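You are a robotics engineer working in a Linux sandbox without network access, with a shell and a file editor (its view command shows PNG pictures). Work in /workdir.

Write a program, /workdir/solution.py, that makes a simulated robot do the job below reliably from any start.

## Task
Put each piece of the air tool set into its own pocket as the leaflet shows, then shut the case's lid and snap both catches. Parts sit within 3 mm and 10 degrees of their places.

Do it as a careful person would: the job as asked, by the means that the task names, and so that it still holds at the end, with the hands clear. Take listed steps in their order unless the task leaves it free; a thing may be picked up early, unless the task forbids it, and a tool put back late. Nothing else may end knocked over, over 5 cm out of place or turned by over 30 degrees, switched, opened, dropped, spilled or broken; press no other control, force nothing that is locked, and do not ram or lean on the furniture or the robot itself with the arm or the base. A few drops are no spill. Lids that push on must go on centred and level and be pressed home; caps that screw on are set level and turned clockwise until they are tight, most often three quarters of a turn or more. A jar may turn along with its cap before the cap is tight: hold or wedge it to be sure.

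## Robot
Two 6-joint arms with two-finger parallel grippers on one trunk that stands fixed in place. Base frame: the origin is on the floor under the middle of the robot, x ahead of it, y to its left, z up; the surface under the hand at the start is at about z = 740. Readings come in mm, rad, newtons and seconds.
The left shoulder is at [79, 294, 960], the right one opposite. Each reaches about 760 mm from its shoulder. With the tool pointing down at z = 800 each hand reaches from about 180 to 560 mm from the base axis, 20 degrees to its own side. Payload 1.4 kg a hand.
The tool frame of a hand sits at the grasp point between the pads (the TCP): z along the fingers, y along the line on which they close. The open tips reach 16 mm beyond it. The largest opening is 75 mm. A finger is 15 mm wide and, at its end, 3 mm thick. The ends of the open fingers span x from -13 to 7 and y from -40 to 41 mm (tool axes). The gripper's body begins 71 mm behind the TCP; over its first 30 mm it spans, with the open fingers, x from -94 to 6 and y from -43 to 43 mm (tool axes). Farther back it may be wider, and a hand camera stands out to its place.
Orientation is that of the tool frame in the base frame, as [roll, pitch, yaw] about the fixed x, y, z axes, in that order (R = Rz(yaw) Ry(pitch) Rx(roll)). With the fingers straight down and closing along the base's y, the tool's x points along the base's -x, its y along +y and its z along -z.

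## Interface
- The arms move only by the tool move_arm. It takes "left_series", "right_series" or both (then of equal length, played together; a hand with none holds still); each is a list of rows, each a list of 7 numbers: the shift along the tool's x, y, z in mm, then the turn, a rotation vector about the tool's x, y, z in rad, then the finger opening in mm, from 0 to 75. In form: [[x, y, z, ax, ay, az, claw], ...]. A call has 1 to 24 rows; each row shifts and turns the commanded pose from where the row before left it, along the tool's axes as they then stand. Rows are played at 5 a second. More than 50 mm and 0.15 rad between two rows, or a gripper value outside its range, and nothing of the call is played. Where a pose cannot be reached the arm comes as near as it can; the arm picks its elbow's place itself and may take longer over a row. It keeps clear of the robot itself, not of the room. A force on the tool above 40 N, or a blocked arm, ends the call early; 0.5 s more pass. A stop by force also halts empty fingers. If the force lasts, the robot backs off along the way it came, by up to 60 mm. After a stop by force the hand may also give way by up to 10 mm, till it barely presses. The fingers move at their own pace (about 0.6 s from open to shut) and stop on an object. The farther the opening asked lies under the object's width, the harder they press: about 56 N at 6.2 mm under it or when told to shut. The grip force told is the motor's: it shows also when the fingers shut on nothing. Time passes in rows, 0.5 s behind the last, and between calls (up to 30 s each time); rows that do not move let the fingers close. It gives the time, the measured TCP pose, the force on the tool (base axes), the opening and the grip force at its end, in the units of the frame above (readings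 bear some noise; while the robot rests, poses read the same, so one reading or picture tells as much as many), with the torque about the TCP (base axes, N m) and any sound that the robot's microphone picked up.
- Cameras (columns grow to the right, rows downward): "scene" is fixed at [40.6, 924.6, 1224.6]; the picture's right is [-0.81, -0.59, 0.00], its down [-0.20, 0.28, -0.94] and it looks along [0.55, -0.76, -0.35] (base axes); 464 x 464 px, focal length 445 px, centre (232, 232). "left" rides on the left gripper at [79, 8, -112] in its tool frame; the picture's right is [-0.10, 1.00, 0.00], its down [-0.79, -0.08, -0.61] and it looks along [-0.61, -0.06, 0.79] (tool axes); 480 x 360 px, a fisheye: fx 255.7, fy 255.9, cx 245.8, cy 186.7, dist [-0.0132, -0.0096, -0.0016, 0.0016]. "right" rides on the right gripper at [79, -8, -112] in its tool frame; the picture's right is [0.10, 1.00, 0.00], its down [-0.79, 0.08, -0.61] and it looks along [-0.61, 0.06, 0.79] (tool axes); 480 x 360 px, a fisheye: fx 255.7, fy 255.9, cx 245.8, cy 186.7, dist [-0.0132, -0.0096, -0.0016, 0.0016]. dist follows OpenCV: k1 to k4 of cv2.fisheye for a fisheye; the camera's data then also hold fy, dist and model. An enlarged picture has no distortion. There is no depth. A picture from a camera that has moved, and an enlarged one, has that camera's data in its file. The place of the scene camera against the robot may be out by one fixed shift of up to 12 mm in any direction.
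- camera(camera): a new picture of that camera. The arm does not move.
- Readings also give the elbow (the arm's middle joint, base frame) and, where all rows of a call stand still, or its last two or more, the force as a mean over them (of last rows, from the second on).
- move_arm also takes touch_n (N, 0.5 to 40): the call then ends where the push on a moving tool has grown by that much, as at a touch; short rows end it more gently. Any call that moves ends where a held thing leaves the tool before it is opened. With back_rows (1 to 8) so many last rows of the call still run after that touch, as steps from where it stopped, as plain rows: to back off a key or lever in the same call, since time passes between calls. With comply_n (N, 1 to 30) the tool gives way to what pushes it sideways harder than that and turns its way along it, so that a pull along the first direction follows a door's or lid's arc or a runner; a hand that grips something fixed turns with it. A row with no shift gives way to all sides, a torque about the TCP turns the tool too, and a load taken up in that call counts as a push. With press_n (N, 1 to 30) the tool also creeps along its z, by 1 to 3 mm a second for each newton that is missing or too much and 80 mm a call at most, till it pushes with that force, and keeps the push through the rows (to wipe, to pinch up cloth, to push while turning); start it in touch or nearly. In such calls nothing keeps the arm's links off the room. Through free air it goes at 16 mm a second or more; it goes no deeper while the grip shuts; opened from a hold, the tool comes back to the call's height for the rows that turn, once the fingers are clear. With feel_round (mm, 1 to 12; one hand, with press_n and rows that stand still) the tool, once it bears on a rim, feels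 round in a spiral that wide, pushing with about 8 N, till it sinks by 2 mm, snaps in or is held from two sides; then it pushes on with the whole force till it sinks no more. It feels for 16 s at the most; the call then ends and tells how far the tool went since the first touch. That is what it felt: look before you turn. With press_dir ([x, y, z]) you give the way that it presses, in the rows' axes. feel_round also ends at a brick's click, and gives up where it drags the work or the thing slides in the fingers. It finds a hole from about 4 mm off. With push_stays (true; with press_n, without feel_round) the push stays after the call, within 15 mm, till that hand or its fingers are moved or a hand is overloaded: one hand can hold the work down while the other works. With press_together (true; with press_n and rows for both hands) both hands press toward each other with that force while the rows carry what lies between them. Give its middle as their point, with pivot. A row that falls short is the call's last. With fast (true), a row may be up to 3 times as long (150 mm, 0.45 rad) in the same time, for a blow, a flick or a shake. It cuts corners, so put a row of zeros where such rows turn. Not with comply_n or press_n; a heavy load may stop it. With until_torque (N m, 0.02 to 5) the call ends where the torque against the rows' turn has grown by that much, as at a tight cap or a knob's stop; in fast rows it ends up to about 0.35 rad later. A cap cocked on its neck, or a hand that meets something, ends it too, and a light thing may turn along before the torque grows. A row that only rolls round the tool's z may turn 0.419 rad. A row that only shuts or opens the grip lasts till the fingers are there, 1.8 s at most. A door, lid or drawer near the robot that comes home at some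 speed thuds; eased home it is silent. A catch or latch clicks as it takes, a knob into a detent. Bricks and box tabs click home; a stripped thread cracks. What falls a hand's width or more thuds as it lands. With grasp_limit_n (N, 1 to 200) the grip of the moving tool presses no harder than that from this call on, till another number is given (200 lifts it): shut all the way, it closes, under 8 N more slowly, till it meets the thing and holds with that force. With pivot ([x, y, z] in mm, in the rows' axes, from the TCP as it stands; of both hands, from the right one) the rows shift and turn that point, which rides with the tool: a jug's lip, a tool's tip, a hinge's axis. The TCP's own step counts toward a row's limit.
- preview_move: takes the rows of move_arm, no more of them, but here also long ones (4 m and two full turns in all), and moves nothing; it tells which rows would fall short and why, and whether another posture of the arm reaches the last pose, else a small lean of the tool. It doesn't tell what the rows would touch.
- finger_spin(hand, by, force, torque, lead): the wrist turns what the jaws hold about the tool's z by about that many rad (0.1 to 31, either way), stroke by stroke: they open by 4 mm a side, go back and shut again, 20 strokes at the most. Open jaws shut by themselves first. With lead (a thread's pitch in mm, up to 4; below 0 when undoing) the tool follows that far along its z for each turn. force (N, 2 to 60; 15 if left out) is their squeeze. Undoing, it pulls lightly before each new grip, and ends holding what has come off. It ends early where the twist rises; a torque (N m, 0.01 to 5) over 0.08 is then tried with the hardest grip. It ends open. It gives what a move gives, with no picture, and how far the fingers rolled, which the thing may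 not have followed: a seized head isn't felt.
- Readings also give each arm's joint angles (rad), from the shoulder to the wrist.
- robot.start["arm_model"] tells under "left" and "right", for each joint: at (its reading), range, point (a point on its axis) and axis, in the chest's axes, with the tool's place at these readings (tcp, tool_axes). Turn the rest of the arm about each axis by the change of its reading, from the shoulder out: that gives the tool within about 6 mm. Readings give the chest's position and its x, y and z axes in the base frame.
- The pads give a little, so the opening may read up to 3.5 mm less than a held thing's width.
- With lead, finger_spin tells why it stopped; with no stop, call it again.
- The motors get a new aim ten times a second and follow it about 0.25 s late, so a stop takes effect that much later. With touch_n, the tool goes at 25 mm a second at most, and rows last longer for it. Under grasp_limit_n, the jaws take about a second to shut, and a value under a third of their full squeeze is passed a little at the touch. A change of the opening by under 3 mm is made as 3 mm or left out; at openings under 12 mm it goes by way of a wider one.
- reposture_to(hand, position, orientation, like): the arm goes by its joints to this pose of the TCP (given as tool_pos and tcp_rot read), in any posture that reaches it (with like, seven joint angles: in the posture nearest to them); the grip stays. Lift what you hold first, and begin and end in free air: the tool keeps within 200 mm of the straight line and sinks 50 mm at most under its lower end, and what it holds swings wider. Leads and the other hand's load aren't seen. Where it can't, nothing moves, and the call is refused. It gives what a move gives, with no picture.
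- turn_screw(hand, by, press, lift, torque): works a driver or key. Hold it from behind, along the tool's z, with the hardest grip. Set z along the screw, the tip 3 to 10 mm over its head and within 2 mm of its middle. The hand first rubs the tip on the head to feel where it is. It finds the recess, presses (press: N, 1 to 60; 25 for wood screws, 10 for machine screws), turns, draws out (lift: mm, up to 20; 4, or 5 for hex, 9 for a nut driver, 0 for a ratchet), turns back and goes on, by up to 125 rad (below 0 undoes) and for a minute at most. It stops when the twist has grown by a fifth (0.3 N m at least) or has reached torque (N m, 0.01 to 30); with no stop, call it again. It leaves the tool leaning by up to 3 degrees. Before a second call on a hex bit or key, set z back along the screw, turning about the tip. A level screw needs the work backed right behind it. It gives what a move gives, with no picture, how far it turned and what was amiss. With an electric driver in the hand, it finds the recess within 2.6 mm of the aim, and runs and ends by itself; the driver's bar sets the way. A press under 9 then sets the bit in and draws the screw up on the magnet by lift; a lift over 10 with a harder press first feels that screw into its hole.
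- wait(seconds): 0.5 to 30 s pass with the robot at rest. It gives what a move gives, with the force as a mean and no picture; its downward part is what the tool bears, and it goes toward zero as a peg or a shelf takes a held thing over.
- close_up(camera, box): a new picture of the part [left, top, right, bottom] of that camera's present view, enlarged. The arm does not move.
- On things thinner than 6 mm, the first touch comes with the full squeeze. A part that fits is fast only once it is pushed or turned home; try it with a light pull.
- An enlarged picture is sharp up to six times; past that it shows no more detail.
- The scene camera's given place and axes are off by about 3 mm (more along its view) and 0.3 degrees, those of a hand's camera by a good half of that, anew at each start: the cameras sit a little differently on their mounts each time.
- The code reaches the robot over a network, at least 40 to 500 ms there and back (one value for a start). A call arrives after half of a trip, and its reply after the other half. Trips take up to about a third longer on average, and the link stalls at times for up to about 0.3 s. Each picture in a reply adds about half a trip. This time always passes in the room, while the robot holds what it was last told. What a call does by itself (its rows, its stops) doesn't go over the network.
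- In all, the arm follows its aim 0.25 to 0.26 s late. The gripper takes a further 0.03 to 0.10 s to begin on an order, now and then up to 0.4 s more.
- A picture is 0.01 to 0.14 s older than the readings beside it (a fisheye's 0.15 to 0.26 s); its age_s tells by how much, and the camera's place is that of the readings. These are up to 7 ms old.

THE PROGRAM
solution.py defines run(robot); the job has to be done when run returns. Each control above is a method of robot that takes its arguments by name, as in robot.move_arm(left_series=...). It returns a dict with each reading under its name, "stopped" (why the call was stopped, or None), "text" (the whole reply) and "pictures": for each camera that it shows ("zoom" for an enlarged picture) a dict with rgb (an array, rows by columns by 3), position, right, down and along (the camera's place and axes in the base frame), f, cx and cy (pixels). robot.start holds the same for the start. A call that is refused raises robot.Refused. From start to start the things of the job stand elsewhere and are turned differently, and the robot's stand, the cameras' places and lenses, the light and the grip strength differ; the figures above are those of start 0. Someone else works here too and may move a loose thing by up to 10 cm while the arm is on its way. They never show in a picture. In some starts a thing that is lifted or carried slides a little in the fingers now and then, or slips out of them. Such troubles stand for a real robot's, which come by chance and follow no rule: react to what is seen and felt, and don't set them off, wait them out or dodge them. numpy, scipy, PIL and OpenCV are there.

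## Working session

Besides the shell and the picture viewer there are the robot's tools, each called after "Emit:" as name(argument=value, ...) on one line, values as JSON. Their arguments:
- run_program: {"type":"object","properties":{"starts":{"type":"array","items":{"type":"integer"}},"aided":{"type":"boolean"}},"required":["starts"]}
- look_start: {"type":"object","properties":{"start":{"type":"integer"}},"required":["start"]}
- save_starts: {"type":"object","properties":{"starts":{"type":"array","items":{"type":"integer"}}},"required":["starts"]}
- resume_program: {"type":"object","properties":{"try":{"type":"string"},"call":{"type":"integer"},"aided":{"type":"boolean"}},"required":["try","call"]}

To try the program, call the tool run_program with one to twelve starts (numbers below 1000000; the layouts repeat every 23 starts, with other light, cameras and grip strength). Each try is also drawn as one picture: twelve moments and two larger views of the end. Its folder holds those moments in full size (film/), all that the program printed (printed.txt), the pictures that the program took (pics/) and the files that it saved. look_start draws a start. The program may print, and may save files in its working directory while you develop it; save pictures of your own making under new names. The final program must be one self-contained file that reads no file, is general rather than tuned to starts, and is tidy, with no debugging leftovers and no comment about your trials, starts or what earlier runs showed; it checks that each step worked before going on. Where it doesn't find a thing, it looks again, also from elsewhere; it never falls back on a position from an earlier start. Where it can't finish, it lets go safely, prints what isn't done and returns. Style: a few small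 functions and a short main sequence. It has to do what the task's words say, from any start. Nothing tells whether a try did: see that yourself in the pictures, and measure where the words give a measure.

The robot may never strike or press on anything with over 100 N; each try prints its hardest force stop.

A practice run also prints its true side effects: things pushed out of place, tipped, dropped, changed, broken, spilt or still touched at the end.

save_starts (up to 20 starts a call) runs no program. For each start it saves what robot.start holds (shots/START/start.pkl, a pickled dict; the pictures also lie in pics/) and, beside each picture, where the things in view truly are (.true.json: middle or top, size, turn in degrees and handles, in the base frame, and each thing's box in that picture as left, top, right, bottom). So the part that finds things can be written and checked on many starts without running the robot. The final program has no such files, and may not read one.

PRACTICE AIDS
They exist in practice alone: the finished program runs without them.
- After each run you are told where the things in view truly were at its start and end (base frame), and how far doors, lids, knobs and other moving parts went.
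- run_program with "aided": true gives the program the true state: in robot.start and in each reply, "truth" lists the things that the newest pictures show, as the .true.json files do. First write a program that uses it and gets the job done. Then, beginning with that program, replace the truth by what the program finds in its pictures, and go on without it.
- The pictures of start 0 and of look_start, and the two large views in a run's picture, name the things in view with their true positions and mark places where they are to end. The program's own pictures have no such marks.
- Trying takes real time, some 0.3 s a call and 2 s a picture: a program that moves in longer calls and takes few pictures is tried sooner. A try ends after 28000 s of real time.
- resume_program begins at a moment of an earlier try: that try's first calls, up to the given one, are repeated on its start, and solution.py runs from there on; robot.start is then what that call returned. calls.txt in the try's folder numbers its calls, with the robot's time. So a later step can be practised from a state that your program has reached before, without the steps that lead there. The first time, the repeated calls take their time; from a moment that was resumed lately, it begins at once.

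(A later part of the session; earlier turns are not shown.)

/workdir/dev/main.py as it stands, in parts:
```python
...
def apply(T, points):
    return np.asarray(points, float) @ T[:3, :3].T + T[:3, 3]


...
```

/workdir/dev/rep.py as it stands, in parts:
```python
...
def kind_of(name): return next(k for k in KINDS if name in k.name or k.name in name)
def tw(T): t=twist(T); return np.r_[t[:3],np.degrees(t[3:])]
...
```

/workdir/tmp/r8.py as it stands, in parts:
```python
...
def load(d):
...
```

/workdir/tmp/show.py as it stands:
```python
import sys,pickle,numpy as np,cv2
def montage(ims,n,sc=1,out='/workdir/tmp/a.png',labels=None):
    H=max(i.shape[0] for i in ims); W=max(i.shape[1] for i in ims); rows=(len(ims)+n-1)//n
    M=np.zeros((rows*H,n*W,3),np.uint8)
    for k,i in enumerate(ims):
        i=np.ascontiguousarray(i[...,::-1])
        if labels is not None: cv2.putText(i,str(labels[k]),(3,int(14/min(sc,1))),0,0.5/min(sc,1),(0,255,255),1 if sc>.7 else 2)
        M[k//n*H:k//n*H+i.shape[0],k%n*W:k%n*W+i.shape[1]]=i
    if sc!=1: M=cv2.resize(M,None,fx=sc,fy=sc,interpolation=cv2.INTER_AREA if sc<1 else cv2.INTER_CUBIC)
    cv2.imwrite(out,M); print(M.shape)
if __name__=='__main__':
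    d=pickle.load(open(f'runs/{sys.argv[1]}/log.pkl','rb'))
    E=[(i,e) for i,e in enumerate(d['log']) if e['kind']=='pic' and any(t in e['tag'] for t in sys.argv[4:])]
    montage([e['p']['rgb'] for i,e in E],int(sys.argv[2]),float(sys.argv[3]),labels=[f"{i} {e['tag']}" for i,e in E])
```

```bash
cd /workdir; cp solution.py tmp/final_064.py; cat build.py; cat dev/hook.py dev/t_full.py dev/rep.py; cat n; sed -n 160,185p runs/065_start1016/calls.txt; cat runs/065_start1016/pics/180_zoom.json
```

```text
"""build.py final | build.py dev NAME (runs dev/NAME.py:run with logging)"""
import sys,glob
src=''.join(open(f).read() for f in sorted(glob.glob('/workdir/src/*.py'))).rstrip()+'\n'
open('/workdir/dev/main.py','w').write(src)
if len(sys.argv)>1 and sys.argv[1]=='final': open('/workdir/solution.py','w').write(src)
elif len(sys.argv)>2:
    open('/workdir/solution.py','w').write(f"import sys\nsys.path.insert(0,'/workdir/dev')\nfrom {sys.argv[2]} import run\n")
print(src.count('\n'),'lines')
"""dev-only logging round main"""
import sys,pickle,time,traceback; sys.path.insert(0,'/workdir/dev')
import numpy as np, main
from numpy.linalg import inv,norm
np.set_printoptions(precision=1,suppress=True,linewidth=200)
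LOG=[]; F=None; STATE={}
def say(*a,show=False):
    global F
    if F is None: F=open('notes.txt','w')
    s=' '.join(f'{v:.2f}' if isinstance(v,(float,np.floating)) else str(v) for v in a)
    F.write(f"[{STATE.get('n',0)}] {s}\n"); F.flush()
    if show: print(s)
class Spy:
    def __init__(s,robot): s._r=robot; s.start=robot.start; s.Refused=robot.Refused; STATE.update(n=0,pic=0,last=robot.start); LOG.append(dict(kind='start',start=robot.start))
    def __getattr__(s,name):
        f=getattr(s._r,name)
        def g(**kw):
            if STATE['n']>STATE.get('maxn',1100) or time.process_time()>1100: raise KeyboardInterrupt('BUDGET')
            r=f(**kw); STATE['n']+=1
            if r.get('pictures'): STATE['pic']+=1
            if name=='reposture_to': say('REPOSTURE',kw['position'],r[kw['hand']+'_tool_pos'],r['stopped'])
            if name=='move_arm':
                STATE['last']=r
                LOG.append(dict(kind='move',n=STATE['n'],kw=kw,r={k:v for k,v in r.items() if k!='pictures'}))
                extra=[l for l in r['text'].split('\n') if not l.startswith(('time','left_','right_','chest','left joints','right joints'))]
                if extra or r['stopped']: say('   reply:',r['stopped'],extra)
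            if r.get('truth'): STATE['truth']=r['truth']
            return r
        return g
_look=main.Arm.look
def look(self,*a,**k):
    v=_look(self,*a,**k); v.pic=STATE['pic']
    LOG.append(dict(kind='look',n=STATE['n'],pic=v.pic,side=self.side,camera=v.camera,tool=self.tool,gap=self.gap,motors=self.motors,command=self.command,play=self.play,errors=self.errors,
        picture={k:x for k,x in v.picture.items() if k!='rgb'},truth=STATE.get('truth'),tag=STATE.get('tag') or sys._getframe(1).f_code.co_name,load=(self.load.kind.name,self.grip) if self.load else None))
    return v
main.Arm.look=look
def scene(robot,box=None):
    r=robot.camera(camera='scene') if box is None else robot.close_up(camera='scene',box=box)
    return r['pictures']['scene' if box is None else 'zoom']
def scene_at(robot,point,radius):
    if 'scene' not in STATE: STATE['scene']=robot.start.get('pictures',{}).get('scene') or scene(robot)
    p=STATE['scene']; v=main.View(p,main.camera_pose(p)); c=v.project(np.array(point,float)); h=max(20,p['f']*radius/np.linalg.norm(point-v.eye))
    c=np.clip(c,h,464-h); return scene(robot,[int(x) for x in np.r_[c-h,c+h]])
def wrap(fn):
    def run(robot):
        t=time.time()
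        try: fn(Spy(robot))
        except BaseException: s=traceback.format_exc(); say(s); print(s.strip().split("\n")[-1][:200])
        finally:
            pickle.dump(LOG,open('log.pkl','wb')); say('real',time.time()-t,'cpu',time.process_time(),'calls',STATE['n'],'pics',STATE['pic'],show=True)
    return run

import copy,os,glob
def checkpoint(site,name):
    robots=[a.robot for a in site.arms]
    for a in site.arms: a.robot=None
    pickle.dump((site,STATE['n']),open(f'ck_{name}.pkl','wb'))
    for a,r in zip(site.arms,robots): a.robot=r
    say('checkpoint',name,STATE['n'])
def restore(robot,run,name):
    site,n=pickle.load(open(sorted(glob.glob(f'/workdir/runs/{run}*/ck_{name}.pkl'),key=len)[0],'rb')); STATE['n']=n
    site.handled=getattr(site,'handled',[]); STATE['maxn']=n+500
    for a in site.arms: a.robot=robot; a.sinks=getattr(a,'sinks',1.0)
    if site.home is None: site.home=site.case
    for p in site.loose+site.packed+site.handled+[a.load for a in site.arms if a.load]: p.kind=next(k for k in main.KINDS if k.name==p.kind.name)
    for a in site.arms:
        if a.load: a.grasp.kind=next(k for k in main.KINDS if k.name==a.grasp.kind.name)
    return site

def trace(name,fmt,before=None):
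    if not hasattr(main,name): return
    f=getattr(main,name)
    def g(*a,**k):
        if before: before(*a,**k)
        r=f(*a,**k)
        if fmt: fmt(r,*a,**k)
        return r
    setattr(main,name,g)
deg=np.degrees
def tw(T): t=main.twist(T); return np.r_[t[:3],deg(t[3:])]
def truth(name,near=None):
    ts=[t for t in STATE.get('truth') or [] if name in t['name']]
    return min(ts,key=lambda t:0 if near is None else norm(np.array(t['centre'])-near)) if ts else None
def true_in_case(part):
    c=truth('air tool case') or STATE.get('truecase'); STATE['truecase']=c; t=truth(part.kind.name,part.middle)
    if not(c and t): return ''
    return f"TRUE {np.array(t['centre'])-c['centre']-[0,0,12]} yaw {t['yaw']+90:.0f} tilt {t['tilt']} case {c['centre'][:2]} {c['yaw']}"
_fit=main.fit
def fit(view,shape,guess,*a,**k):
    T,m=_fit(view,shape,guess,*a,**k); name=next((x.name for x in main.KINDS if x.shape is shape),'case' if shape is None else 'other')
    LOG.append(dict(kind='fit',n=STATE['n'],pic=STATE['pic'],name=name,T=T,guess=guess,met=m,caller=sys._getframe(1).f_code.co_name)); STATE['met']=float(m); STATE['fits']=STATE.get('fits',[])+[m]; return T,m
main.fit=fit
def _b(arm,*a,**k):
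    STATE['fits']=[]
    if k.get('fresh'): STATE['nom']=arm.grip
trace('see_load',lambda r,arm,*a,**k: say('  load pic',STATE['pic'],'met',float(max(STATE['fits'])),'n',len(STATE['fits']),'gap',arm.gap,'grip',tw(arm.grip@STATE.get('hold',np.eye(4)))),_b)
def _sp(r,site,view):
    arm=next((a for a in site.arms if a.load),None)
    if not arm or 'place' not in STATE: return
    place=STATE['place']; P=inv(r)@arm.tool@arm.grip; m=tw(inv(place)@P)
    say('    case met',STATE['met'],'miss',m,'z',P[2,3],'znom',(inv(r)@arm.tool@STATE['nom'])[2,3],'mid',main.apply(P,arm.load.kind.shape.middle),true_in_case(arm.load)[:48])
trace('case_in',_sp)
def _ins(site,arm,place): STATE['place']=inv(site.case)@place; T=place@inv(arm.grip); say(' INSERT yaw',round(main.heading(T@main.turned(main.Z,180))),'pitch',round(main.tilt(T))-180,'q',arm.inverse(T).round(2).tolist(),'z',STATE['place'][2,3])
trace('insert',None,_ins)
trace('set_down',None,lambda site,grasp,place: say(' SET DOWN',place[:2,3],main.heading(place),'tilt',round(main.tilt(place))))
def _pick(site,part,grasp):
    STATE['hold']=grasp.hold; T=part.pose@grasp.hold
    say('PICK',part.kind.name,grasp.arm.side,part.middle,'z0',part.pose[2,3]-740,'yaw',round(main.heading(T@main.turned(main.Z,180))),'pitch',round(np.degrees(np.arctan2(T[2,0],-T[2,2]))),'tilt',round(main.tilt(part.pose)),'w',grasp.width,'t',STATE['last'].get('time'))
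trace('pick',None,_pick)
trace('look_again',lambda r,site,arm,part: say('  again pic',STATE['pic'],part.kind.name,r and (part.middle-STATE['was'][0],round(main.heading(part.pose)-STATE['was'][1]))),lambda site,arm,part: STATE.update(was=(part.middle,main.heading(part.pose))))

def _seat(r,site,arm,part):
    f=LOG[-1]; say('  SEATED' if part in site.packed else '  NOT SEATED','pic',STATE['pic'],part.kind.name,'met',float(f['met']),tw(inv(f['guess'])@f['T'])[[0,1,5]],'mid',main.apply(part.seat,part.kind.shape.middle),true_in_case(part)[:48])
trace('confirm',_seat)
trace('survey',lambda r,site,*a,**k: say('SURVEY pic',STATE['pic'],a,k,'missing',[(x.name,n-sum(p.kind is x for p in site.loose)) for x,n in site.counts().items() if n>sum(p.kind is x for p in site.loose)]))
trace('relocate_case',lambda r,site,arm: say('RELOCATE pic',STATE['pic'],arm.side,'met',STATE['met'],site.case[:2,3],main.heading(site.case),'lid',site.lid,[t['now'] for t in STATE.get('truth') or [] if 'lid' in t['name']]))
trace('swing_lid',None,lambda site,a,*_: say('SWING',site.holder.side,site.lid,a,'gap',site.holder.gap))
trace('draw_case',lambda r,site,way: say('DRAWN',site.drawn,'of',way,site.case[:2,3],'true',(truth('air tool case') or {}).get('centre')))
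trace('snap',lambda r,*a: say('SNAPPED'))
trace('judge',lambda r,site,views,kind,spot: say('JUDGE pic',STATE['pic'],kind.name,spot,r,STATE.pop('F',''),'loose',[(p.middle,round(main.tilt(p.pose))) for p in site.loose if p.kind is kind and not p.stands],'TRUE',(truth(kind.name,spot) or {}).get('centre'),(truth(kind.name,spot) or {}).get('tilt')))
trace('fallen_poses',lambda r,*a: STATE.update(F=[(round(float(m),2),round(main.tilt(T))) for m,T in r[:3]]))
trace('suspects',lambda r,site,view,kind,centre,reach: say('SUSPECTS pic',STATE['pic'],kind.name,centre,STATE.pop('F',''),r))
def _ck(name):
    def f(site,*a,**k):
        STATE['site']=site; checkpoint(site,str(STATE['n']))
    return f
trace('advance',None,_ck('a')); trace('recover',None,_ck('r')); trace('shut_lid',None,_ck('s')); trace('review',None,_ck('v'))
main.print=lambda *a: say('>>',*a,show=True)
trace('sight_tab',lambda r,site,arm: say('TAB pic',STATE['pic'],arm.side,r,'met',float(max(STATE['fits']))),lambda *a: STATE.update(fits=[]))
from hook import *
run=wrap(main.run)
"""replay helpers: L=Log('018'); v=L.view(pic)"""
import sys,glob,pickle,os; sys.path[:0]=['/workdir/dev','/workdir/tmp']
from main import *; import main
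from show import montage
np.set_printoptions(precision=1,suppress=True,linewidth=200)
def kind_of(name): return next(k for k in KINDS if name in k.name or k.name in name)
def tw(T): t=twist(T); return np.r_[t[:3],np.degrees(t[3:])]
class Log:
    def __init__(s,run):
        s.dir=sorted(glob.glob(f'/workdir/runs/{run}*'),key=len)[0]; s.log=pickle.load(open(s.dir+'/log.pkl','rb'))
        s.files=sorted((f for f in glob.glob(s.dir+'/pics/*.png') if not os.path.basename(f).startswith('000')),key=lambda f:int(os.path.basename(f).split('_')[0]))
        n=int(open(s.dir+'/notes.txt').read().split()[-1]); s.files=s.files[len(s.files)-n:]
        s.looks={e['pic']:e for e in s.log if e['kind']=='look'}
    def view(s,pic,load=False):
        e=s.looks[pic]; p=dict(e['picture']); p['rgb']=np.ascontiguousarray(cv2.imread(s.files[pic-1])[...,::-1])
        solids=PALM[:1]+[f for solid in FINGER for f in both_fingers(solid,e['gap'])]
        sc=[(Shape(*((BLACK,x) for x in solids)),e['tool'])]
        if load and e['load']: sc.append((kind_of(e['load'][0]).shape,e['tool']@e['load'][1]))
        return View(p,e['camera'],sc)
    def fits(s,pic): return [e for e in s.log if e['kind']=='fit' and e['pic']==pic]
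def draw(v,items,scale=2):
    im=cv2.resize(v.picture['rgb'],None,fx=scale,fy=scale,interpolation=cv2.INTER_CUBIC)
    for shape,T,*c in items:
        pts=FOAM_EDGES[0] if shape is None else shape if isinstance(shape,np.ndarray) else shape.edges(apply(inv(T),v.eye))[0]
        for u in (v.project(apply(T,pts))+.5)*scale: 
            if abs(u).max()<5000: cv2.circle(im,tuple(int(x) for x in u),1,c[0] if c else (0,255,0),-1)
    return im
#!/bin/sh
# n RUN [from] [to] : notes without routine lines
awk -F'[][]' -v a=${2:-0} -v b=${3:-99999} '$2+0>=a && $2+0<=b && /^\[/' $(ls -d /workdir/runs/$1* | head -1)/notes.txt | grep -v -e checkpoint ${X:+-e "$X"} | sed 's/  */ /g' | cut -c1-${W:-150}
160 337.5 s close_up
161 349.4 s move_arm
162 349.5 s close_up
163 352.6 s move_arm
164 354.5 s move_arm
165 356.9 s move_arm
166 362.7 s move_arm
167 365.1 s move_arm
168 365.3 s close_up
169 367.6 s move_arm
170 367.8 s close_up
171 371.8 s move_arm
172 373.3 s move_arm
173 375.4 s move_arm
174 375.5 s close_up
175 381.4 s move_arm
176 382.4 s move_arm
177 382.6 s close_up
178 386.3 s move_arm
179 386.4 s close_up
180 388.5 s move_arm
181 388.7 s close_up
182 392.2 s move_arm
183 392.4 s close_up
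184 394.5 s move_arm
185 394.6 s close_up
{"position": [455.7, 136.9, 907.0], "right": [0.9938, -0.1117, -0.0086], "down": [-0.0603, -0.5986, 0.7988], "along": [-0.0944, -0.7932, -0.6016], "f": 310.5, "cx": 239.3, "cy": 344.8, "age_s": 0.194}
```

```bash
cd /workdir; sed -n 1,200p solution.py | sed -n 1,90p; sed -n 369,560p solution.py
```

```text
"""Pack the air tool set into its case, shut the lid and snap both catches.

Lengths are in mm. A pose is a 4 x 4 matrix, in the base frame unless its use says otherwise.
"""
import contextlib
import itertools
import math
from dataclasses import dataclass, field, replace

import cv2
import numpy as np
from numpy.linalg import inv, norm
from scipy import fft
from scipy.ndimage import map_coordinates
from scipy.optimize import least_squares
from scipy.spatial import ConvexHull
from scipy.spatial.transform import Rotation

TABLE = 740.0
X, Y, Z = np.eye(3)


class Trouble(Exception):
    """A step did not go as planned."""


# ---------------------------------------------------------------- geometry

def pose(shift=(0, 0, 0), turn=(0, 0, 0)):
    """A pose from a shift and a rotation vector in radians."""
    angle = math.hypot(*turn)
    x, y, z = (float(part) / (angle or 1) for part in turn)
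    c, s, k = math.cos(angle), math.sin(angle), 1 - math.cos(angle)
    return np.array([(x * x * k + c, x * y * k - z * s, x * z * k + y * s, shift[0]),
                     (x * y * k + z * s, y * y * k + c, y * z * k - x * s, shift[1]),
                     (x * z * k - y * s, y * z * k + x * s, z * z * k + c, shift[2]), (0, 0, 0, 1)], float)


def turned(axis, degrees):
    return pose(turn=axis * math.radians(degrees))


def apply(T, points):
    return np.asarray(points, float) @ T[:3, :3].T + T[:3, 3]


def twist(T):
    """The shift and the rotation vector of a pose, as six numbers."""
    return np.r_[T[:3, 3], cv2.Rodrigues(T[:3, :3])[0].ravel()]


def blend(A, B, share):
    """The pose that share of the straight way from A to B."""
    step = twist(inv(A) @ B) * share
    return A @ pose(step[:3], step[3:])


def distance(A, B):
    return norm(A[:3, 3] - B[:3, 3])


def merit_of(entry):
    return entry[0]


def heading(T):
    return np.degrees(np.arctan2(T[1, 0], T[0, 0]))


def tilt(T):
    return np.degrees(np.arccos(np.clip(T[2, 2], -1, 1)))


def unit(vectors):
    return vectors / (norm(vectors, axis=-1, keepdims=True) + 1e-12)


def ramp(value, low, high):
    return np.clip((value - low) / (high - low), 0, 1)


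def hand(point, yaw=0, pitch=0, roll=0):
    """A tool pose. Pitch 0 points the fingers down, a negative one tips them toward the yaw; roll tips the jaws."""
    return pose(point) @ turned(Z, yaw) @ turned(X, roll) @ turned(Y, 180 + pitch)


def raised(T, height):
    return pose(Z * height) @ T



# ---------------------------------------------------------------- pictures

SPANS = 3, 2, 1.2, 0.8, 0.5     # how far a fit looks for edges, round by round


class View:
    """A picture, the true pose of its camera and the things known to stand in the way, as (shape, pose)."""

    def __init__(self, picture, camera, screens=()):
        self.picture, self.screens = picture, list(screens)
        self.camera, self.eye = camera, camera[:3, 3]
        self.rgb = cv2.GaussianBlur(picture['rgb'].astype(np.float32), (0, 0), 0.7)
        self.size, self.wood = np.array(self.rgb.shape[1::-1]), table_colour(self.rgb)

    def project(self, points):
        """Pixel indices of points; those behind the camera fall far outside."""
        lens = self.picture
        local = apply(inv(self.camera), points)
        flat = local[..., :2] / np.maximum(local[..., 2:], 1e-3)
        if 'dist' in lens:
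            angle = np.arctan2(norm(local[..., :2], axis=-1), local[..., 2])[..., None]
            flat = unit(local[..., :2]) * angle * np.polyval([*lens['dist'][::-1], 1], angle ** 2)
        return flat * (lens['f'], lens.get('fy', lens['f'])) + (lens['cx'] - 0.5, lens['cy'] - 0.5)

    def shows(self, points, margin=0):
        """Which of the points lie in the picture with nothing known before them."""
        pixels, rays = self.project(points), unit(points - self.eye)
        shown = ((pixels > margin) & (pixels < self.size - 1 - margin)).all(-1)
        for shape, T in self.screens:
            offset = apply(T, shape.middle) - self.eye
            near = shown & ((rays @ offset) ** 2 > offset @ offset - shape.radius ** 2)
            if near.any():
                shown[near] = shape.cast(apply(inv(T), self.eye), apply(inv(T), points[near]))[1] > 0.99
        return shown

    def flatten(self, frame, reach, scale):
        """The picture laid on a frame's xy plane, rows along x, and where it is valid."""
        xs, ys = (np.arange(-int(r * scale), int(r * scale) + 1) / scale for r in reach)
        points = apply(frame, np.stack(np.broadcast_arrays(xs[:, None], ys, 0), -1))
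        pixels = np.clip(self.project(points), -9, 9999).astype(np.float32)
        spacing = norm(np.diff(pixels[len(xs) // 2, len(ys) // 2:][:2], axis=0))
        smooth = cv2.GaussianBlur(self.rgb, (0, 0), spacing * 0.35) if spacing > 1.8 else self.rgb
        image = cv2.remap(smooth, pixels, None, cv2.INTER_LINEAR, borderMode=cv2.BORDER_REPLICATE)
        seen = self.shows(points[::3, ::3].reshape(-1, 3)).reshape(points[::3, ::3].shape[:2])
        seen = seen.repeat(3, 0).repeat(3, 1)[:len(xs), :len(ys)].astype(np.uint8)
        return image, cv2.erode(seen, np.ones((5, 5))) > 0

    def unveiled(self):
        """The view with haze evened out, so that parts show through the lid."""
        view = View(self.picture, self.camera, self.screens)
        small = cv2.resize(self.picture['rgb'], None, fx=0.25, fy=0.25, interpolation=cv2.INTER_AREA)
        ground = cv2.resize(cv2.medianBlur(small, 21), self.size.tolist()).astype(np.float32) + 1
        view.rgb = np.clip(self.wood * (1 + 1.8 * (self.rgb / ground - 1)), 0, 255).astype(np.float32)
        return view

    def bare(self, case):
        """The view with the foam and its pockets tinted like the table, so that what lies on them stands out."""
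        view, labels = View(self.picture, self.camera, self.screens), np.zeros(self.rgb.shape[:2], np.uint8)
        for index, outline in enumerate(FOAM_OUTLINES):
            corners = np.clip(self.project(apply(case, prism(outline, 0, 0))), -4000, 4000)
            cv2.fillPoly(labels, [np.round(corners * 8).astype(np.int32)], 2 if index else 1, shift=3)
        colours = [np.median(self.rgb[labels == i], 0) if i and i in labels else self.wood for i in range(3)]
        view.rgb = (self.wood + 8) * (self.rgb + 8) / (cv2.GaussianBlur(np.float32(colours)[labels], (0, 0), 1.2) + 8)
        view.rgb = np.float32(np.maximum(view.rgb - 8, 0))
        return view

    def edge_offsets(self, pixels, normals, span, white):
        """How far along each normal the best edge lies, in pixels, and how distinct it is.

        With white, only a rise to the foam's brightness counts as an edge.
        """
        steps = np.arange(-int(2 * span) - 4, int(2 * span) + 5) / 2
        spots = (pixels[:, None] + steps[:, None] * normals[:, None]).transpose(2, 0, 1)[::-1]
        line = np.stack([map_coordinates(self.rgb[..., c], spots, order=1, mode='nearest') for c in range(3)], -1)
        change, steps = line[:, 4:] - line[:, :-4], steps[2:-2]
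        if white:
            level = np.percentile(line.min(2), 90)
            strength = change[..., 1] / (0.2 * level) * ramp(line[:, 4:].min(2) / level, 0.4, 0.6)
        else:
            strength = norm(change, axis=2) / (0.12 * norm(line[:, 2:-2], axis=2) + 6)
        peaks = (strength[:, 1:-1] >= strength[:, 2:]) & (strength[:, 1:-1] >= strength[:, :-2])
        merit = peaks * np.tanh(strength[:, 1:-1] / 2) * np.exp(-0.7 * (steps[1:-1] / span) ** 2)
        rows, best = np.arange(len(pixels)), merit.argmax(1) + 1
        before, peak, after = (strength[rows, best + i] for i in (-1, 0, 1))
        offsets = steps[best] + np.clip(0.25 * (before - after) / np.minimum(before - 2 * peak + after, -1e-6), -1, 1)
        return offsets, ramp(peak, 0.3, 1) * (merit.max(1) > 0)


def fit(view, shape, guess, slack, spans=(2.5, 1.5, 1, 0.7, 0.5), yaw=0):
    """Refine the pose of a shape (None for the foam) on its edges; gives the pose and the share of edges met.

    slack is how far the guess may be off, in mm and degrees: along and about its own axes, turned by yaw.
    """
    centre = pose(shape.middle if shape else (0, 0, 0)) @ turned(Z, yaw)
    slack = np.r_[slack[:3], np.radians(slack[3:])]
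    moved = lambda x: guess @ centre @ pose(x[:3] * slack[:3], x[3:] * slack[3:]) @ inv(centre)
    x, met = np.zeros(6), 0.0
    for span in spans:
        T = moved(x)
        points, tangents, normals = shape.edges(apply(inv(T), view.eye)) if shape else FOAM_EDGES
        shown = view.shows(apply(T, points + normals), 4) & view.shows(apply(T, points - normals), 4)
        if shown.sum() < 25:
            return T, 0.0
        points, tangents, normals = points[shown], tangents[shown], normals[shown]
        pixels, ahead, beside = (view.project(apply(T, points + way * 0.1)) for way in (0, tangents, normals))
        across = unit(ahead - pixels)[:, ::-1] * (1, -1)
        across *= np.sign(np.sum(across * (beside - pixels), 1))[:, None]
        scale = np.median(norm(beside - pixels, axis=1)) * 10
        offsets, weights = view.edge_offsets(pixels, across, max(span * scale, 1.5), white=not shape)
        miss = lambda x: (np.sum((view.project(apply(moved(x), points)) - pixels) * across, 1) - offsets) / scale
        slopes = np.array([(miss(x + 0.01 * axis) - miss(x)) / 0.01 for axis in np.eye(6)]).T
        for _ in range(4):
            errors = miss(x)
            trust = slopes.T * weights / (1 + (3 * errors / span) ** 2) * 1500 / len(points)
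            x = x - np.linalg.solve(trust @ slopes + np.eye(6), trust @ errors + x)
        met = np.mean(weights * (abs(miss(x)) < 0.3 + 0.6 / scale))
    return moved(x), met


def spot_case(view, guess, reach, yaws, sizes):
    """Rough pose of the case, from the best match of the foam's pattern round the guess."""
    scale = 0.4
    image, seen = view.flatten(guess, np.add(reach, (150, 200)), scale)
    light = image.min(2)
    level = 0.8 * np.percentile(light[seen], 100 - 2.2e5 / light.size)
    white = np.where(light > level, 1, -1).astype(np.float32) * seen
    matches = []
    for yaw, size in itertools.product(yaws, sizes):
        stamp = np.zeros((121, 161), np.float32)
        layers = [(FOAM_OUTLINES[0] * 1.15, -1), (FOAM_OUTLINES[0], 1)] + [(o, -1) for o in FOAM_OUTLINES[1:]]
        for outline, value in layers:
            corners = (outline @ turned(Z, yaw)[:2, :2].T * size * scale)[:, ::-1] + (80, 60)
            cv2.fillPoly(stamp, [np.round(corners * 8).astype(np.int32)], value, shift=3)
        _, score, _, (col, row) = cv2.minMaxLoc(cv2.matchTemplate(white, stamp / size, cv2.TM_CCORR))
        matches.append((score, yaw, size, *(np.array([row + 60.5, col + 80.5]) - np.array(white.shape) / 2) / scale))
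    _, yaw, size, x, y = max(matches)
    T = guess @ pose((x, y, 0)) @ turned(Z, yaw)
    T[:3, 3] = view.eye + (T[:3, 3] - view.eye) / size
    return T


def fit_case(view, guess, spans):
    return fit(view, None, guess, (20, 20, 20, 6, 6, 6), spans)


def foam_brightness(view, case):
    """How bright the foam shows against the table; a shut lid dims it."""
    points = apply(case, FOAM_EDGES[0] + 2 * FOAM_EDGES[2])
    cols, rows = view.project(points[view.shows(points)]).astype(int).T
    return np.percentile(view.rgb[rows, cols, 1], 65) / view.wood[1]


# ---------------------------------------------------------------- telling the parts from the table

STAMP = 105     # side of a template, in pixels


def table_colour(rgb):
    pixels = rgb[::4, ::4].reshape(-1, 3) + 1
    warm, red = np.log(pixels[:, 0] / pixels[:, 2]), np.log(pixels[:, 0] / pixels[:, 1])
    wooden = (warm > 0.15) & (warm < 0.8) & (red < 0.35) & (pixels[:, 0] > 70)
    return np.median(pixels[wooden] if wooden.sum() > 200 else pixels, 0)


def colour_maps(image, wood):
    """How black, blue, brassy and grey each pixel is, against the table's colour."""
    level = np.log((image + 8) / (wood + 8))
    warm = level[..., 0] - level[..., 2]
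    blue, brass = ramp(-warm, 0.7, 1.1), ramp(warm, 0.2, 0.5)
    black = ramp(-level.mean(2), 0.65, 1) * (1 - blue) * (1 - brass)
    return np.dstack([black, blue, brass, ramp(-warm, 0.12, 0.28) * (1 - blue) * (1 - black)]).astype(np.float32)


def edge_map(image, full):
    """Edges as vectors at twice their angle, of length 1 from the contrast full on."""
    gx, gy = (cv2.Sobel(image, cv2.CV_32F, *order) / 8 for order in ((1, 0), (0, 1)))
    cosine, sine = (np.einsum('ijk->ij', product) for product in (gx * gx - gy * gy, 2 * gx * gy))
    size = np.hypot(cosine, sine) + 1e-9
    return np.dstack([cosine, sine]) * (ramp(np.sqrt(size), full / 4, full) / size)[..., None]


def picture_maps(view, frame, reach, scale):
    """The four colour maps and the two edge maps of a square on a frame's plane."""
    image, seen = view.flatten(frame, (reach, reach), scale)
    return np.dstack([colour_maps(image, view.wood), edge_map(np.log(image + 15), 0.1)]) * seen[..., None]


def stamp(shape, T, eye, scale):
    """Weights that score picture_maps for a posed shape; T and the eye are in the maps' frame."""
    solids = [apply(T, solid) for solid in shape.solids]
    labels = np.full((STAMP, STAMP), 9, np.uint8)
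```

```bash
cd /workdir; ls runs | cut -c1-3 | uniq -c | tail -14 | tr '\n' ' '; cat > tmp/z2.py <<'EOF'
from rep import *
import collections
out=[]
for d in sorted(glob.glob('runs/0[56]*')):
    if not os.path.exists(d+'/log.pkl'): continue
    try: log=pickle.load(open(d+'/log.pkl','rb'))
    except Exception as e: print(d,e); continue
    looks={e['pic']:e for e in log if e['kind']=='look'}
    for e in log:
        if e['kind']=='fit' and e['caller']=='shows_seated' and e['pic'] in looks:
            tr=looks[e['pic']]['truth'] or []
            k=kind_of(e['name']); mid=apply(e['guess'],k.shape.middle)
            ts=[t for t in tr if k.name in t['name']]
            if not ts: continue
            t=min(ts,key=lambda t:norm(np.array(t['centre'])-mid))
            out.append(dict(run=d[5:],pic=e['pic'],name=k.name,z=t['centre'][2],tilt=t['tilt'],dxy=np.array(t['centre'])[:2]-mid[:2],met=e['met'],tw=tw(inv(e['guess'])@e['T']),guess=e['guess']))
pickle.dump(out,open('tmp/confirms.pkl','wb'))
by=collections.defaultdict(list)
for o in out: by[o['name']].append(o)
for n,v in by.items():
    z=np.median([o['z'] for o in v]); print(n,len(v),z,collections.Counter((o['z'],o['tilt']) if n not in('tire chuck','straight connector') else o['z'] for o in v).most_common(12))
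print(t)
EOF
./py tmp/z2.py
```

```text
      1 052      12 053       1 054      12 055       1 056       1 057       1 058       1 059       1 060      12 061       1 062      12 063      12 064      11 065 straight connector 129 767.0 [(767.0, 75), (768.0, 54)]
elbow connector 143 767.0 [((767.0, 0), 137), ((748.0, 0), 6)]
tee connector 121 767.0 [((767.0, 0), 121)]
tire chuck 158 768.0 [(768.0, 136), (770.0, 18), (771.0, 4)]
blow gun 135 766.0 [((766.0, 0), 132), ((793.0, 90), 3)]
steel nipple 457 774.0 [((774.0, 0), 434), ((772.0, 90), 16), ((775.0, 15), 4), ((778.0, 24), 3)]
tape roll 123 767.0 [((767.0, 0), 123)]
dial gauge 120 766.0 [((766.0, 0), 116), ((771.0, 8), 4)]
hex reducer 231 772.0 [((772.0, 0), 231)]
quick coupler 241 770.0 [((770.0, 0), 241)]
{'name': 'quick coupler', 'centre': [346.0, -63.0, 770.0], 'size': [25.0, 25.0, 44.0], 'yaw': -38.0, 'tilt': 0, 'foot_top_z': [748.0, 792.0]}
```

```bash
cd /workdir; cat > tmp/z3.py <<'EOF'
from rep import *
out=pickle.load(open('tmp/confirms.pkl','rb'))
for o in out:
    if o['name']=='tire chuck' and o['z']>768 or o['name']=='dial gauge' and o['z']>766 or o['name']=='steel nipple' and o['z']>774: print(o['run'],o['pic'],o['name'],o['z'],o['tilt'],o['dxy'],round(o['met'],2),o['tw'])
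EOF
./py tmp/z3.py
```

```text
051_start50 130 steel nipple 775.0 15 [-8.6 -1.1] 0.32 [ 1.7 -0.9  0.  -0.   0.  -0.2]
051_start50 133 steel nipple 775.0 15 [-8.6 -1.1] 0.22 [-1.5 -0.3 -0.  -0.   0.  -0.2]
051_start50 133 steel nipple 775.0 15 [-8.6 -1.1] 0.23 [ 0.   0.2 -0.   0.  -0.  -0. ]
051_start50 133 steel nipple 775.0 15 [-8.6 -1.1] 0.33 [-1.4 -1.3 -0.   0.  -0.   0.1]
051_start61 65 tire chuck 770.0 9 [-10.1  -5.6] 0.62 [-0.2  1.  -0.   0.   0.  -1.3]
051_start61 164 tire chuck 770.0 9 [-10.1  -6.6] 0.89 [-0.8  0.5 -0.   0.  -0.  -0. ]
053_start84 89 steel nipple 778.0 24 [-5.2 -3. ] 0.3 [ 0.4  0.5  0.   0.  -0.   0.2]
053_start84 89 steel nipple 778.0 24 [-5.2 -3. ] 0.23 [ 0.6  0.5  0.  -0.   0.   0.2]
053_start84 89 steel nipple 778.0 24 [-5.2 -3. ] 0.19 [ 0.5 -0.   0.   0.   0.  -0.1]
055_start27 70 tire chuck 770.0 9 [-4.2  0.9] 0.58 [-0.4  1.6 -0.   0.   0.  -1.5]
055_start27 73 tire chuck 770.0 9 [-4.2  0.9] 0.66 [-0.8  0.8 -0.  -0.   0.  -0.7]
055_start27 73 tire chuck 770.0 9 [-4.2  0.9] 0.75 [-0.9  0.8 -0.   0.  -0.  -0.6]
055_start27 73 tire chuck 770.0 9 [-4.2  0.9] 0.57 [-0.5  1.8 -0.   0.  -0.  -0.9]
055_start27 193 tire chuck 770.0 9 [-4.2  1.1] 0.84 [-0.7  0.5 -0.   0.  -0.   0.2]
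055_start36 119 tire chuck 770.0 9 [ 0.3 -4. ] 0.56 [-0.   0.6  0.   0.   0.  -0.4]
055_start36 122 tire chuck 770.0 9 [ 0.3 -4. ] 0.66 [ 0.8 -1.2 -0.  -0.   0.  -0.7]
055_start36 122 tire chuck 770.0 9 [ 0.3 -4. ] 0.48 [-0.3  0.6 -0.   0.  -0.  -1.5]
055_start36 122 tire chuck 770.0 9 [ 0.3 -4. ] 0.69 [-0.3 -2.8  0.   0.  -0.  -1. ]
061_start78 142 dial gauge 771.0 8 [ 4.2 -5.2] 0.49 [ 3.6 -1.7  0.   0.   0.  -0. ]
061_start78 145 dial gauge 771.0 8 [ 4.2 -5.2] 0.46 [ 1.1 -0.9  0.  -0.   0.   0.1]
061_start78 145 dial gauge 771.0 8 [ 4.2 -5.2] 0.45 [ 1.  -0.6 -0.  -0.   0.  -1.8]
061_start78 145 dial gauge 771.0 8 [ 4.2 -5.2] 0.49 [ 1.1  1.1  0.   0.   0.  -0.7]
061_start91 81 tire chuck 770.0 9 [1.3 3. ] 0.54 [-0.7 -1.6  0.   0.   0.   0. ]
061_start91 84 tire chuck 770.0 9 [1.3 3. ] 0.7 [ 2.1  0.4  0.   0.  -0.  -0.1]
061_start91 84 tire chuck 770.0 9 [1.3 3. ] 0.63 [-0.1  1.2 -0.  -0.   0.   1.4]
061_start91 84 tire chuck 770.0 9 [1.3 3. ] 0.62 [-0.   2.3 -0.   0.  -0.   1.5]
061_start91 179 tire chuck 771.0 9 [2.8 3.7] 0.51 [-0.2  0.9 -0.   0.  -0.  -1.2]
061_start91 192 tire chuck 771.0 9 [2.8 3.7] 0.57 [-0.6  0.6 -0.   0.  -0.  -0.5]
061_start91 192 tire chuck 771.0 9 [2.8 3.7] 0.51 [-0.1 -0.1 -0.   0.   0.  -1.3]
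061_start91 192 tire chuck 771.0 9 [2.8 3.7] 0.45 [-1.2  0.9 -0.   0.  -0.   0.2]
061_start91 211 tire chuck 770.0 9 [1.5 3.7] 0.67 [0.5 0.9 0.  0.  0.  1.6]
061_start91 211 tire chuck 770.0 9 [1.5 3.7] 0.5 [-1.1 -0.1  0.   0.  -0.   0.1]
061_start91 211 tire chuck 770.0 9 [1.5 3.7] 0.63 [-0.2  2.1 -0.   0.   0.   1.5]
```

```bash
cd /workdir; for r in 061_start91 055_start27 055_start36 051_start61; do echo == $r; grep -n -A14 "PICK tire chuck" runs/$r/notes.txt | grep -v -e checkpoint -e "reply: None" | sed 's/  */ /g' | cut -c1-200 | head -24; grep "SEATED.*chuck" runs/$r/notes.txt | sed 's/  */ /g' | cut -c1-200; done; cat > tmp/z4.py <<'EOF'
from rep import *
import collections
out=pickle.load(open('tmp/confirms.pkl','rb'))
print(collections.Counter((o['z'],o['tilt']) for o in out if o['name']=='tire chuck').most_common())
EOF
./py tmp/z4.py
```

```text
== 061_start91
43:[142] PICK tire chuck left [522.4 386.6 749.1] z0 0.10 yaw 59 pitch 0 tilt 0 w 12 t 317.40
44-[148] load pic 69 met 0.90 n 1 gap 11.50 grip [ 0.3 -0.1 -3.8 0. 0.7 0. ]
45-[148] SET DOWN [442.1 415. ] 120.00 tilt 0
46-[150] load pic 70 met 0.88 n 2 gap 11.50 grip [ 0.3 -0.1 -3.8 0. 0.7 0. ]
48-[155] again pic 71 tire chuck (array([1.1, 0.4, 0. ]), 0)
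49:[155] PICK tire chuck left [443.2 415.4 749.1] z0 0.10 yaw 30 pitch 0 tilt 0 w 12 t 340.20
50-[161] load pic 73 met 0.89 n 1 gap 11.50 grip [-1.1 -0.1 -3.1 0. 0.8 0.2]
51-[161] SET DOWN [442.1 415. ] 120.00 tilt 0
52-[163] load pic 74 met 0.88 n 2 gap 11.50 grip [-1.1 -0.1 -3.1 0. 0.8 0.2]
54-[168] again pic 75 tire chuck (array([0.9, 0.5, 0. ]), 0)
55:[168] PICK tire chuck left [443. 415.5 749.1] z0 0.10 yaw 30 pitch 0 tilt 0 w 12 t 361.50
56-[174] load pic 77 met 0.88 n 1 gap 11.50 grip [ 0.8 -0.2 0.1 -0. 1.1 0.3]
57-[174] INSERT yaw -90 pitch -1 q [0.4, 0.75, 1.6, 0.78, 1.55, -1.16] z -4.91
58-[177] load pic 78 met 0.87 n 2 gap 11.50 grip [ 0.8 -0.2 0.1 -0. 1.1 0.3]
59-[177] case met 0.96 miss [-1.1 1.5 17.2 -0. 0.3 0.3] z 12.29 znom 13.02 mid [-62.6 74.2 21.3] TRUE [-60. 78. 24.] yaw 181 tilt 8 case [502.0
60-[179] case met 0.95 miss [ 0.7 -0.4 1.8 0.1 0. 0. ] z -3.08 znom -2.36 mid [-60.9 72.3 5.9] TRUE [-58. 76. 8.] yaw 180 tilt 8 case [502.0
61-[181] case met 0.95 miss [ 0.7 -0.3 0.7 0.2 0. -0. ] z -4.17 znom -3.45 mid [-60.8 72.4 4.8] TRUE [-58. 76. 7.] yaw 180 tilt 8 case [502.0
62-[185] NOT SEATED pic 81 tire chuck met 0.54 [-0.7 -1.6 0. ] mid [-61.6 72.7 3. ] TRUE [-58. 76. 6.] yaw 180 tilt 9 case [502.0
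64-[191] JUDGE pic 84 tire chuck [442.7 173. 772. ] True loose [] TRUE [444.0, 176.0, 770.0] 9
66-[193] again pic 85 blow gun (array([ 2.8, -2. , 0. ]), 0)
67-[193] PICK blow gun left [659.5 317.4 751. ] z0 0.01 yaw -21 pitch -37 tilt 0 w 7.80 t 409.00
68-[199] load pic 87 met 0.79 n 19 gap 6.80 grip [ 1.1 0.3 2.4 -0.3 -0.2 -0.2]
69-[199] SET DOWN [427.9 447.8] -60.00 tilt 0
--
[185] NOT SEATED pic 81 tire chuck met 0.54 [-0.7 -1.6 0. ] mid [-61.6 72.7 3. ] TRUE [-58. 76. 6.] yaw 180 tilt 9 case [502.0
[491] NOT SEATED pic 179 tire chuck met 0.51 [-0.2 0.9 -1.2] mid [-61.5 72.7 3. ] TRUE [-55. 77. 7.] yaw 179 tilt 9 case [495.0
[562] SEATED pic 216 tire chuck met 0.91 [-0.6 -0.9 -0.3] mid [-61.5 72.7 3. ] TRUE [-59. 72. 4.] yaw -1 tilt 9 case [495.0,
== 055_start27
34:[130] PICK tire chuck left [458.6 167.6 749.1] z0 0.10 yaw -94 pitch -15 tilt 0 w 12 t 265.80
35-[136] load pic 64 met 1.00 n 1 gap 11.10 grip [ 0.1 0. -0.4 -0. 0.1 -0.1]
36-[136] INSERT yaw -90 pitch -15 q [0.6, 0.91, 1.28, 0.8, 1.35, -0.95] z -4.53
37-[138] load pic 65 met 0.98 n 2 gap 11.10 grip [ 0.1 0. -0.4 -0. 0.1 -0.1]
38-[138] case met 0.97 miss [-1. 3.4 20.4 0.4 0.1 0. ] z 15.84 znom 16.04 mid [-62.5 76. 24.8] TRUE [-59. 76. 26.] yaw 0 tilt 8 case [501.0, 
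39-[140] case met 0.92 miss [ 0.1 1.1 2.1 0.1 -0.1 0.1] z -2.41 znom -2.20 mid [-61.5 73.8 6.6] TRUE [-58. 74. 8.] yaw 0 tilt 9 case [501.0, 
40-[142] case met 0.91 miss [ 0.1 1. 1.7 0. -0.2 0.1] z -2.84 znom -2.63 mid [-61.5 73.7 6.2] TRUE [-58. 74. 7.] yaw 0 tilt 9 case [501.0, 
41-[144] load pic 68 met 1.00 n 2 gap 11.10 grip [ 0.1 0. -0.4 -0. 0.1 -0.1]
42-[144] case met 0.96 miss [-2.3 1.6 13.8 0.6 0.7 0.1] z 9.27 znom 9.48 mid [-63.7 74.2 18.3] TRUE [-60. 74. 20.] yaw 0 tilt 8 case [501.0, 
43-[146] case met 0.93 miss [-2.7 0.8 1.1 0.1 0.3 -0.1] z -3.42 znom -3.22 mid [-64.2 73.5 5.6] TRUE [-60. 74. 7.] yaw 0 tilt 9 case [501.0, 
44-[150] NOT SEATED pic 70 tire chuck met 0.58 [-0.4 1.6 -1.5] mid [-61.6 72.7 3. ] TRUE [-60. 74. 6.] yaw 0 tilt 9 case [501.0, 
46-[156] JUDGE pic 73 tire chuck [445.2 23.1 772. ] True loose [] TRUE [441.0, 24.0, 770.0] 9
48-[158] again pic 74 blow gun (array([-0.3, 0.5, 0. ]), 0)
[150] NOT SEATED pic 70 tire chuck met 0.58 [-0.4 1.6 -1.5] mid [-61.6 72.7 3. ] TRUE [-60. 74. 6.] yaw 0 tilt 9 case [501.0, 
[489] SEATED pic 193 tire chuck met 0.84 [-0.7 0.5 0.2] mid [-61.5 72.7 3. ] TRUE [-60. 74. 6.] yaw 0 tilt 9 case [501.0, 
== 055_start36
37:[136] PICK tire chuck right [444.9 259.4 749.1] z0 0.10 yaw 51 pitch -50 tilt 0 w 12 t 325.90
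38-[144] load pic 64 met 0.94 n 1 gap 11.10 grip [ 3.2 -0.1 -0.2 -0.1 1.2 -0.1]
39-[144] INSERT yaw 90 pitch -51 q [0.54, 0.99, 1.34, 0.24, 0.84, -0.81] z -6.00
40-[146] load pic 65 met 0.92 n 2 gap 11.10 grip [ 3.2 -0.1 -0.2 -0.1 1.2 -0.1]
41-[146] case met 0.67 miss [-3.4 -4.3 13.3 -1. 1.1 -0.1] z 7.35 znom 8.04 mid [-64.8 68.5 16.3] TRUE [-62. 65. 16.] yaw 0 tilt 6 case [552.0, 
42-[148] case met 0.71 miss [ 0.7 -1.3 3.9 -0.1 -0.3 -0.1] z -2.14 znom -1.44 mid [-60.9 71.5 6.9] TRUE [-58. 68. 7.] yaw 0 tilt 7 case [552.0, 
43-[150] case met 0.72 miss [ 1.1 -0.9 3.2 -0. -0.4 -0.2] z -2.76 znom -2.06 mid [-60.5 71.8 6.2] TRUE [-58. 69. 7.] yaw -1 tilt 7 case [552.0,
44-[152] load pic 68 met 0.94 n 2 gap 11.10 grip [ 2.4 -0.1 -0.3 -0.1 3.7 -0.1]
45-[152] case met 0.71 miss [-1.8 -3.1 15.4 -3.2 0.6 -0.1] z 9.40 znom 9.84 mid [-63.3 70.1 18.4] TRUE [-61. 67. 19.] yaw 0 tilt 7 case [552.0, 
46-[154] case met 0.78 miss [ 0.3 -0.4 4.4 -0.2 -0.4 0. ] z -1.57 znom -1.08 mid [-61.3 72.3 7.4] TRUE [-58. 69. 8.] yaw 0 tilt 7 case [552.0, 
47-[156] case met 0.76 miss [ 0.6 -0.1 3.2 0. -0.3 0.1] z -2.78 znom -2.28 mid [-61. 72.6 6.2] TRUE [-58. 69. 6.] yaw 0 tilt 8 case [552.0, 
48-[158] load pic 71 met 0.96 n 2 gap 11.10 grip [ 2. -0. 0.3 -0.1 7. -0. ]
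49-[158] case met 0.79 miss [-1. -1.8 15.8 -3.7 0.4 -0.1] z 9.76 znom 10.85 mid [-62.5 71.4 18.7] TRUE [-60. 68. 20.] yaw 0 tilt 7 case [552.0, 
50-[160] case met 0.78 miss [-0.2 -0.9 4. -0. -0.5 0.2] z -2.05 znom -0.88 mid [-61.9 71.8 7. ] TRUE [-59. 69. 8.] yaw 0 tilt 8 case [552.0, 
51-[162] case met 0.77 miss [-0.2 -0.8 3.7 0. -0.5 0.2] z -2.25 znom -1.08 mid [-61.8 71.9 6.7] TRUE [-59. 69. 8.] yaw 0 tilt 8 case [552.0, 
--
92:[217] PICK tire chuck right [ 539.1 -412.4 794.2] z0 54.37 yaw 90 pitch 1 tilt 91 w 12 t 482.40
93-[226] load pic 100 met 0.93 n 1 gap 13.20 grip [-0.9 -0.2 -2.9 0.7 -0. 0. ]
94-[226] SET DOWN [ 533.1 -415. ] -90.59 tilt 30
95-[228] load pic 101 met 0.94 n 2 gap 13.20 grip [-0.9 -0.2 -2.9 0.7 -0. 0. ]
97-[233] again pic 102 tire chuck (array([-2.2, -0.3, 0. ]), 3)
98:[233] PICK tire chuck right [ 535.4 -415.3 749.1] z0 0.10 yaw 2 pitch -37 tilt 0 w 12 t 522.90
99-[239] load pic 104 met 0.93 n 1 gap 11.10 grip [ 2.3 -0.1 -0.8 0. 0.7 0.1]
100-[239] INSERT yaw 90 pitch -38 q [0.6, 1.07, 1.07, 0.6, 1.04, -0.86] z -5.71
[271] NOT SEATED pic 119 tire chuck met 0.56 [-0. 0.6 -0.4] mid [-61.5 72.7 3. ] TRUE [-58. 70. 6.] yaw 0 tilt 9 case [552.0, 
[308] SEATED pic 132 tire chuck met 0.81 [-0.1 -1.1 0.4] mid [-61.5 72.7 3. ] TRUE [-59. 71. 4.] yaw -1 tilt 9 case [552.0,
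[554] SEATED pic 222 tire chuck met 0.96 [ 0.4 -0.8 -0.7] mid [-61.5 72.7 3. ] TRUE [-59. 71. 4.] yaw -1 tilt 9 case [552.0,
== 051_start61
31:[120] PICK tire chuck left [367.5 364.2 749.1] z0 0.10 yaw -87 pitch 0 tilt 0 w 12 t 281.30
32-[126] load pic 60 met 1.00 n 1 gap 11.40 grip [ 0.4 -0.3 -0.7 0. 0.4 0. ]
33-[126] INSERT yaw -89 pitch 0 q [0.55, 0.71, 1.69, 0.74, 1.56, -1.0] z -4.18
34-[128] load pic 61 met 0.85 n 2 gap 11.40 grip [ 0.4 -0.3 -0.7 0. 0.4 0. ]
35-[128] case met 0.95 miss [-0.5 0.2 18.2 0.6 0. 0. ] z 13.99 znom 14.76 mid [-62. 72.8 23. ] TRUE [-60. 73. 24.] yaw 0 tilt 8 case [452.0, 
36-[130] case met 0.92 miss [0.6 1. 0.4 0. 0.1 0.1] z -3.78 znom -3.00 mid [-61. 73.7 5.2] TRUE [-58. 74. 7.] yaw 0 tilt 9 case [452.0, 
37-[132] load pic 63 met 0.97 n 2 gap 11.40 grip [ 0. -0.3 -0.7 -0. 2.7 0.1]
38-[132] case met 0.92 miss [ 0.5 1.3 16.8 2.3 0.2 -0.1] z 12.67 znom 13.49 mid [-61. 73.7 21.7] TRUE [-59. 74. 23.] yaw 0 tilt 8 case [452.0, 
39-[134] case met 0.92 miss [-2.1 1. 0.2 0.4 0.6 0.2] z -3.96 znom -3.12 mid [-63.6 73.6 5. ] TRUE [-61. 74. 7.] yaw 0 tilt 8 case [452.0, 
40-[138] SEATED pic 65 tire chuck met 0.62 [-0.2 1. -1.3] mid [-61.6 72.7 3. ] TRUE [-61. 74. 6.] yaw 0 tilt 9 case [452.0, 
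42-[141] again pic 66 blow gun (array([ 4.6, -3.5, 0. ]), 0)
43-[141] PICK blow gun left [507.2 305.1 751. ] z0 0.02 yaw 80 pitch -15 tilt 0 w 21.70 t 325.00
44-[147] load pic 68 met 0.88 n 1 gap 22.20 grip [-0.7 -0.3 2.4 -0.1 1.2 0. ]
45-[147] INSERT yaw -13 pitch -16 q [0.31, 0.75, 1.58, 0.52, 1.59, 0.07] z -9.00
[138] SEATED pic 65 tire chuck met 0.62 [-0.2 1. -1.3] mid [-61.6 72.7 3. ] TRUE [-61. 74. 6.] yaw 0 tilt 9 case [452.0, 
[398] SEATED pic 164 tire chuck met 0.89 [-0.8 0.5 -0. ] mid [-61.6 72.7 3. ] TRUE [-61. 73. 6.] yaw 1 tilt 9 case [452.0, 
[((768.0, 9), 92), ((770.0, 9), 18), ((768.0, 8), 15), ((768.0, 11), 5), ((768.0, 5), 4), ((771.0, 9), 4), ((768.0, 7), 3), ((768.0, 10), 3), ((768.0, 36), 2), ((768.0, 16), 2), ((768.0, 4), 2), ((768.0, 15), 1), ((768.0, 70), 1), ((768.0, 18), 1), ((768.0, 3), 1), ((768.0, 23), 1), ((768.0, 6), 1), ((768.0, 45), 1), ((768.0, 44), 1)]
```

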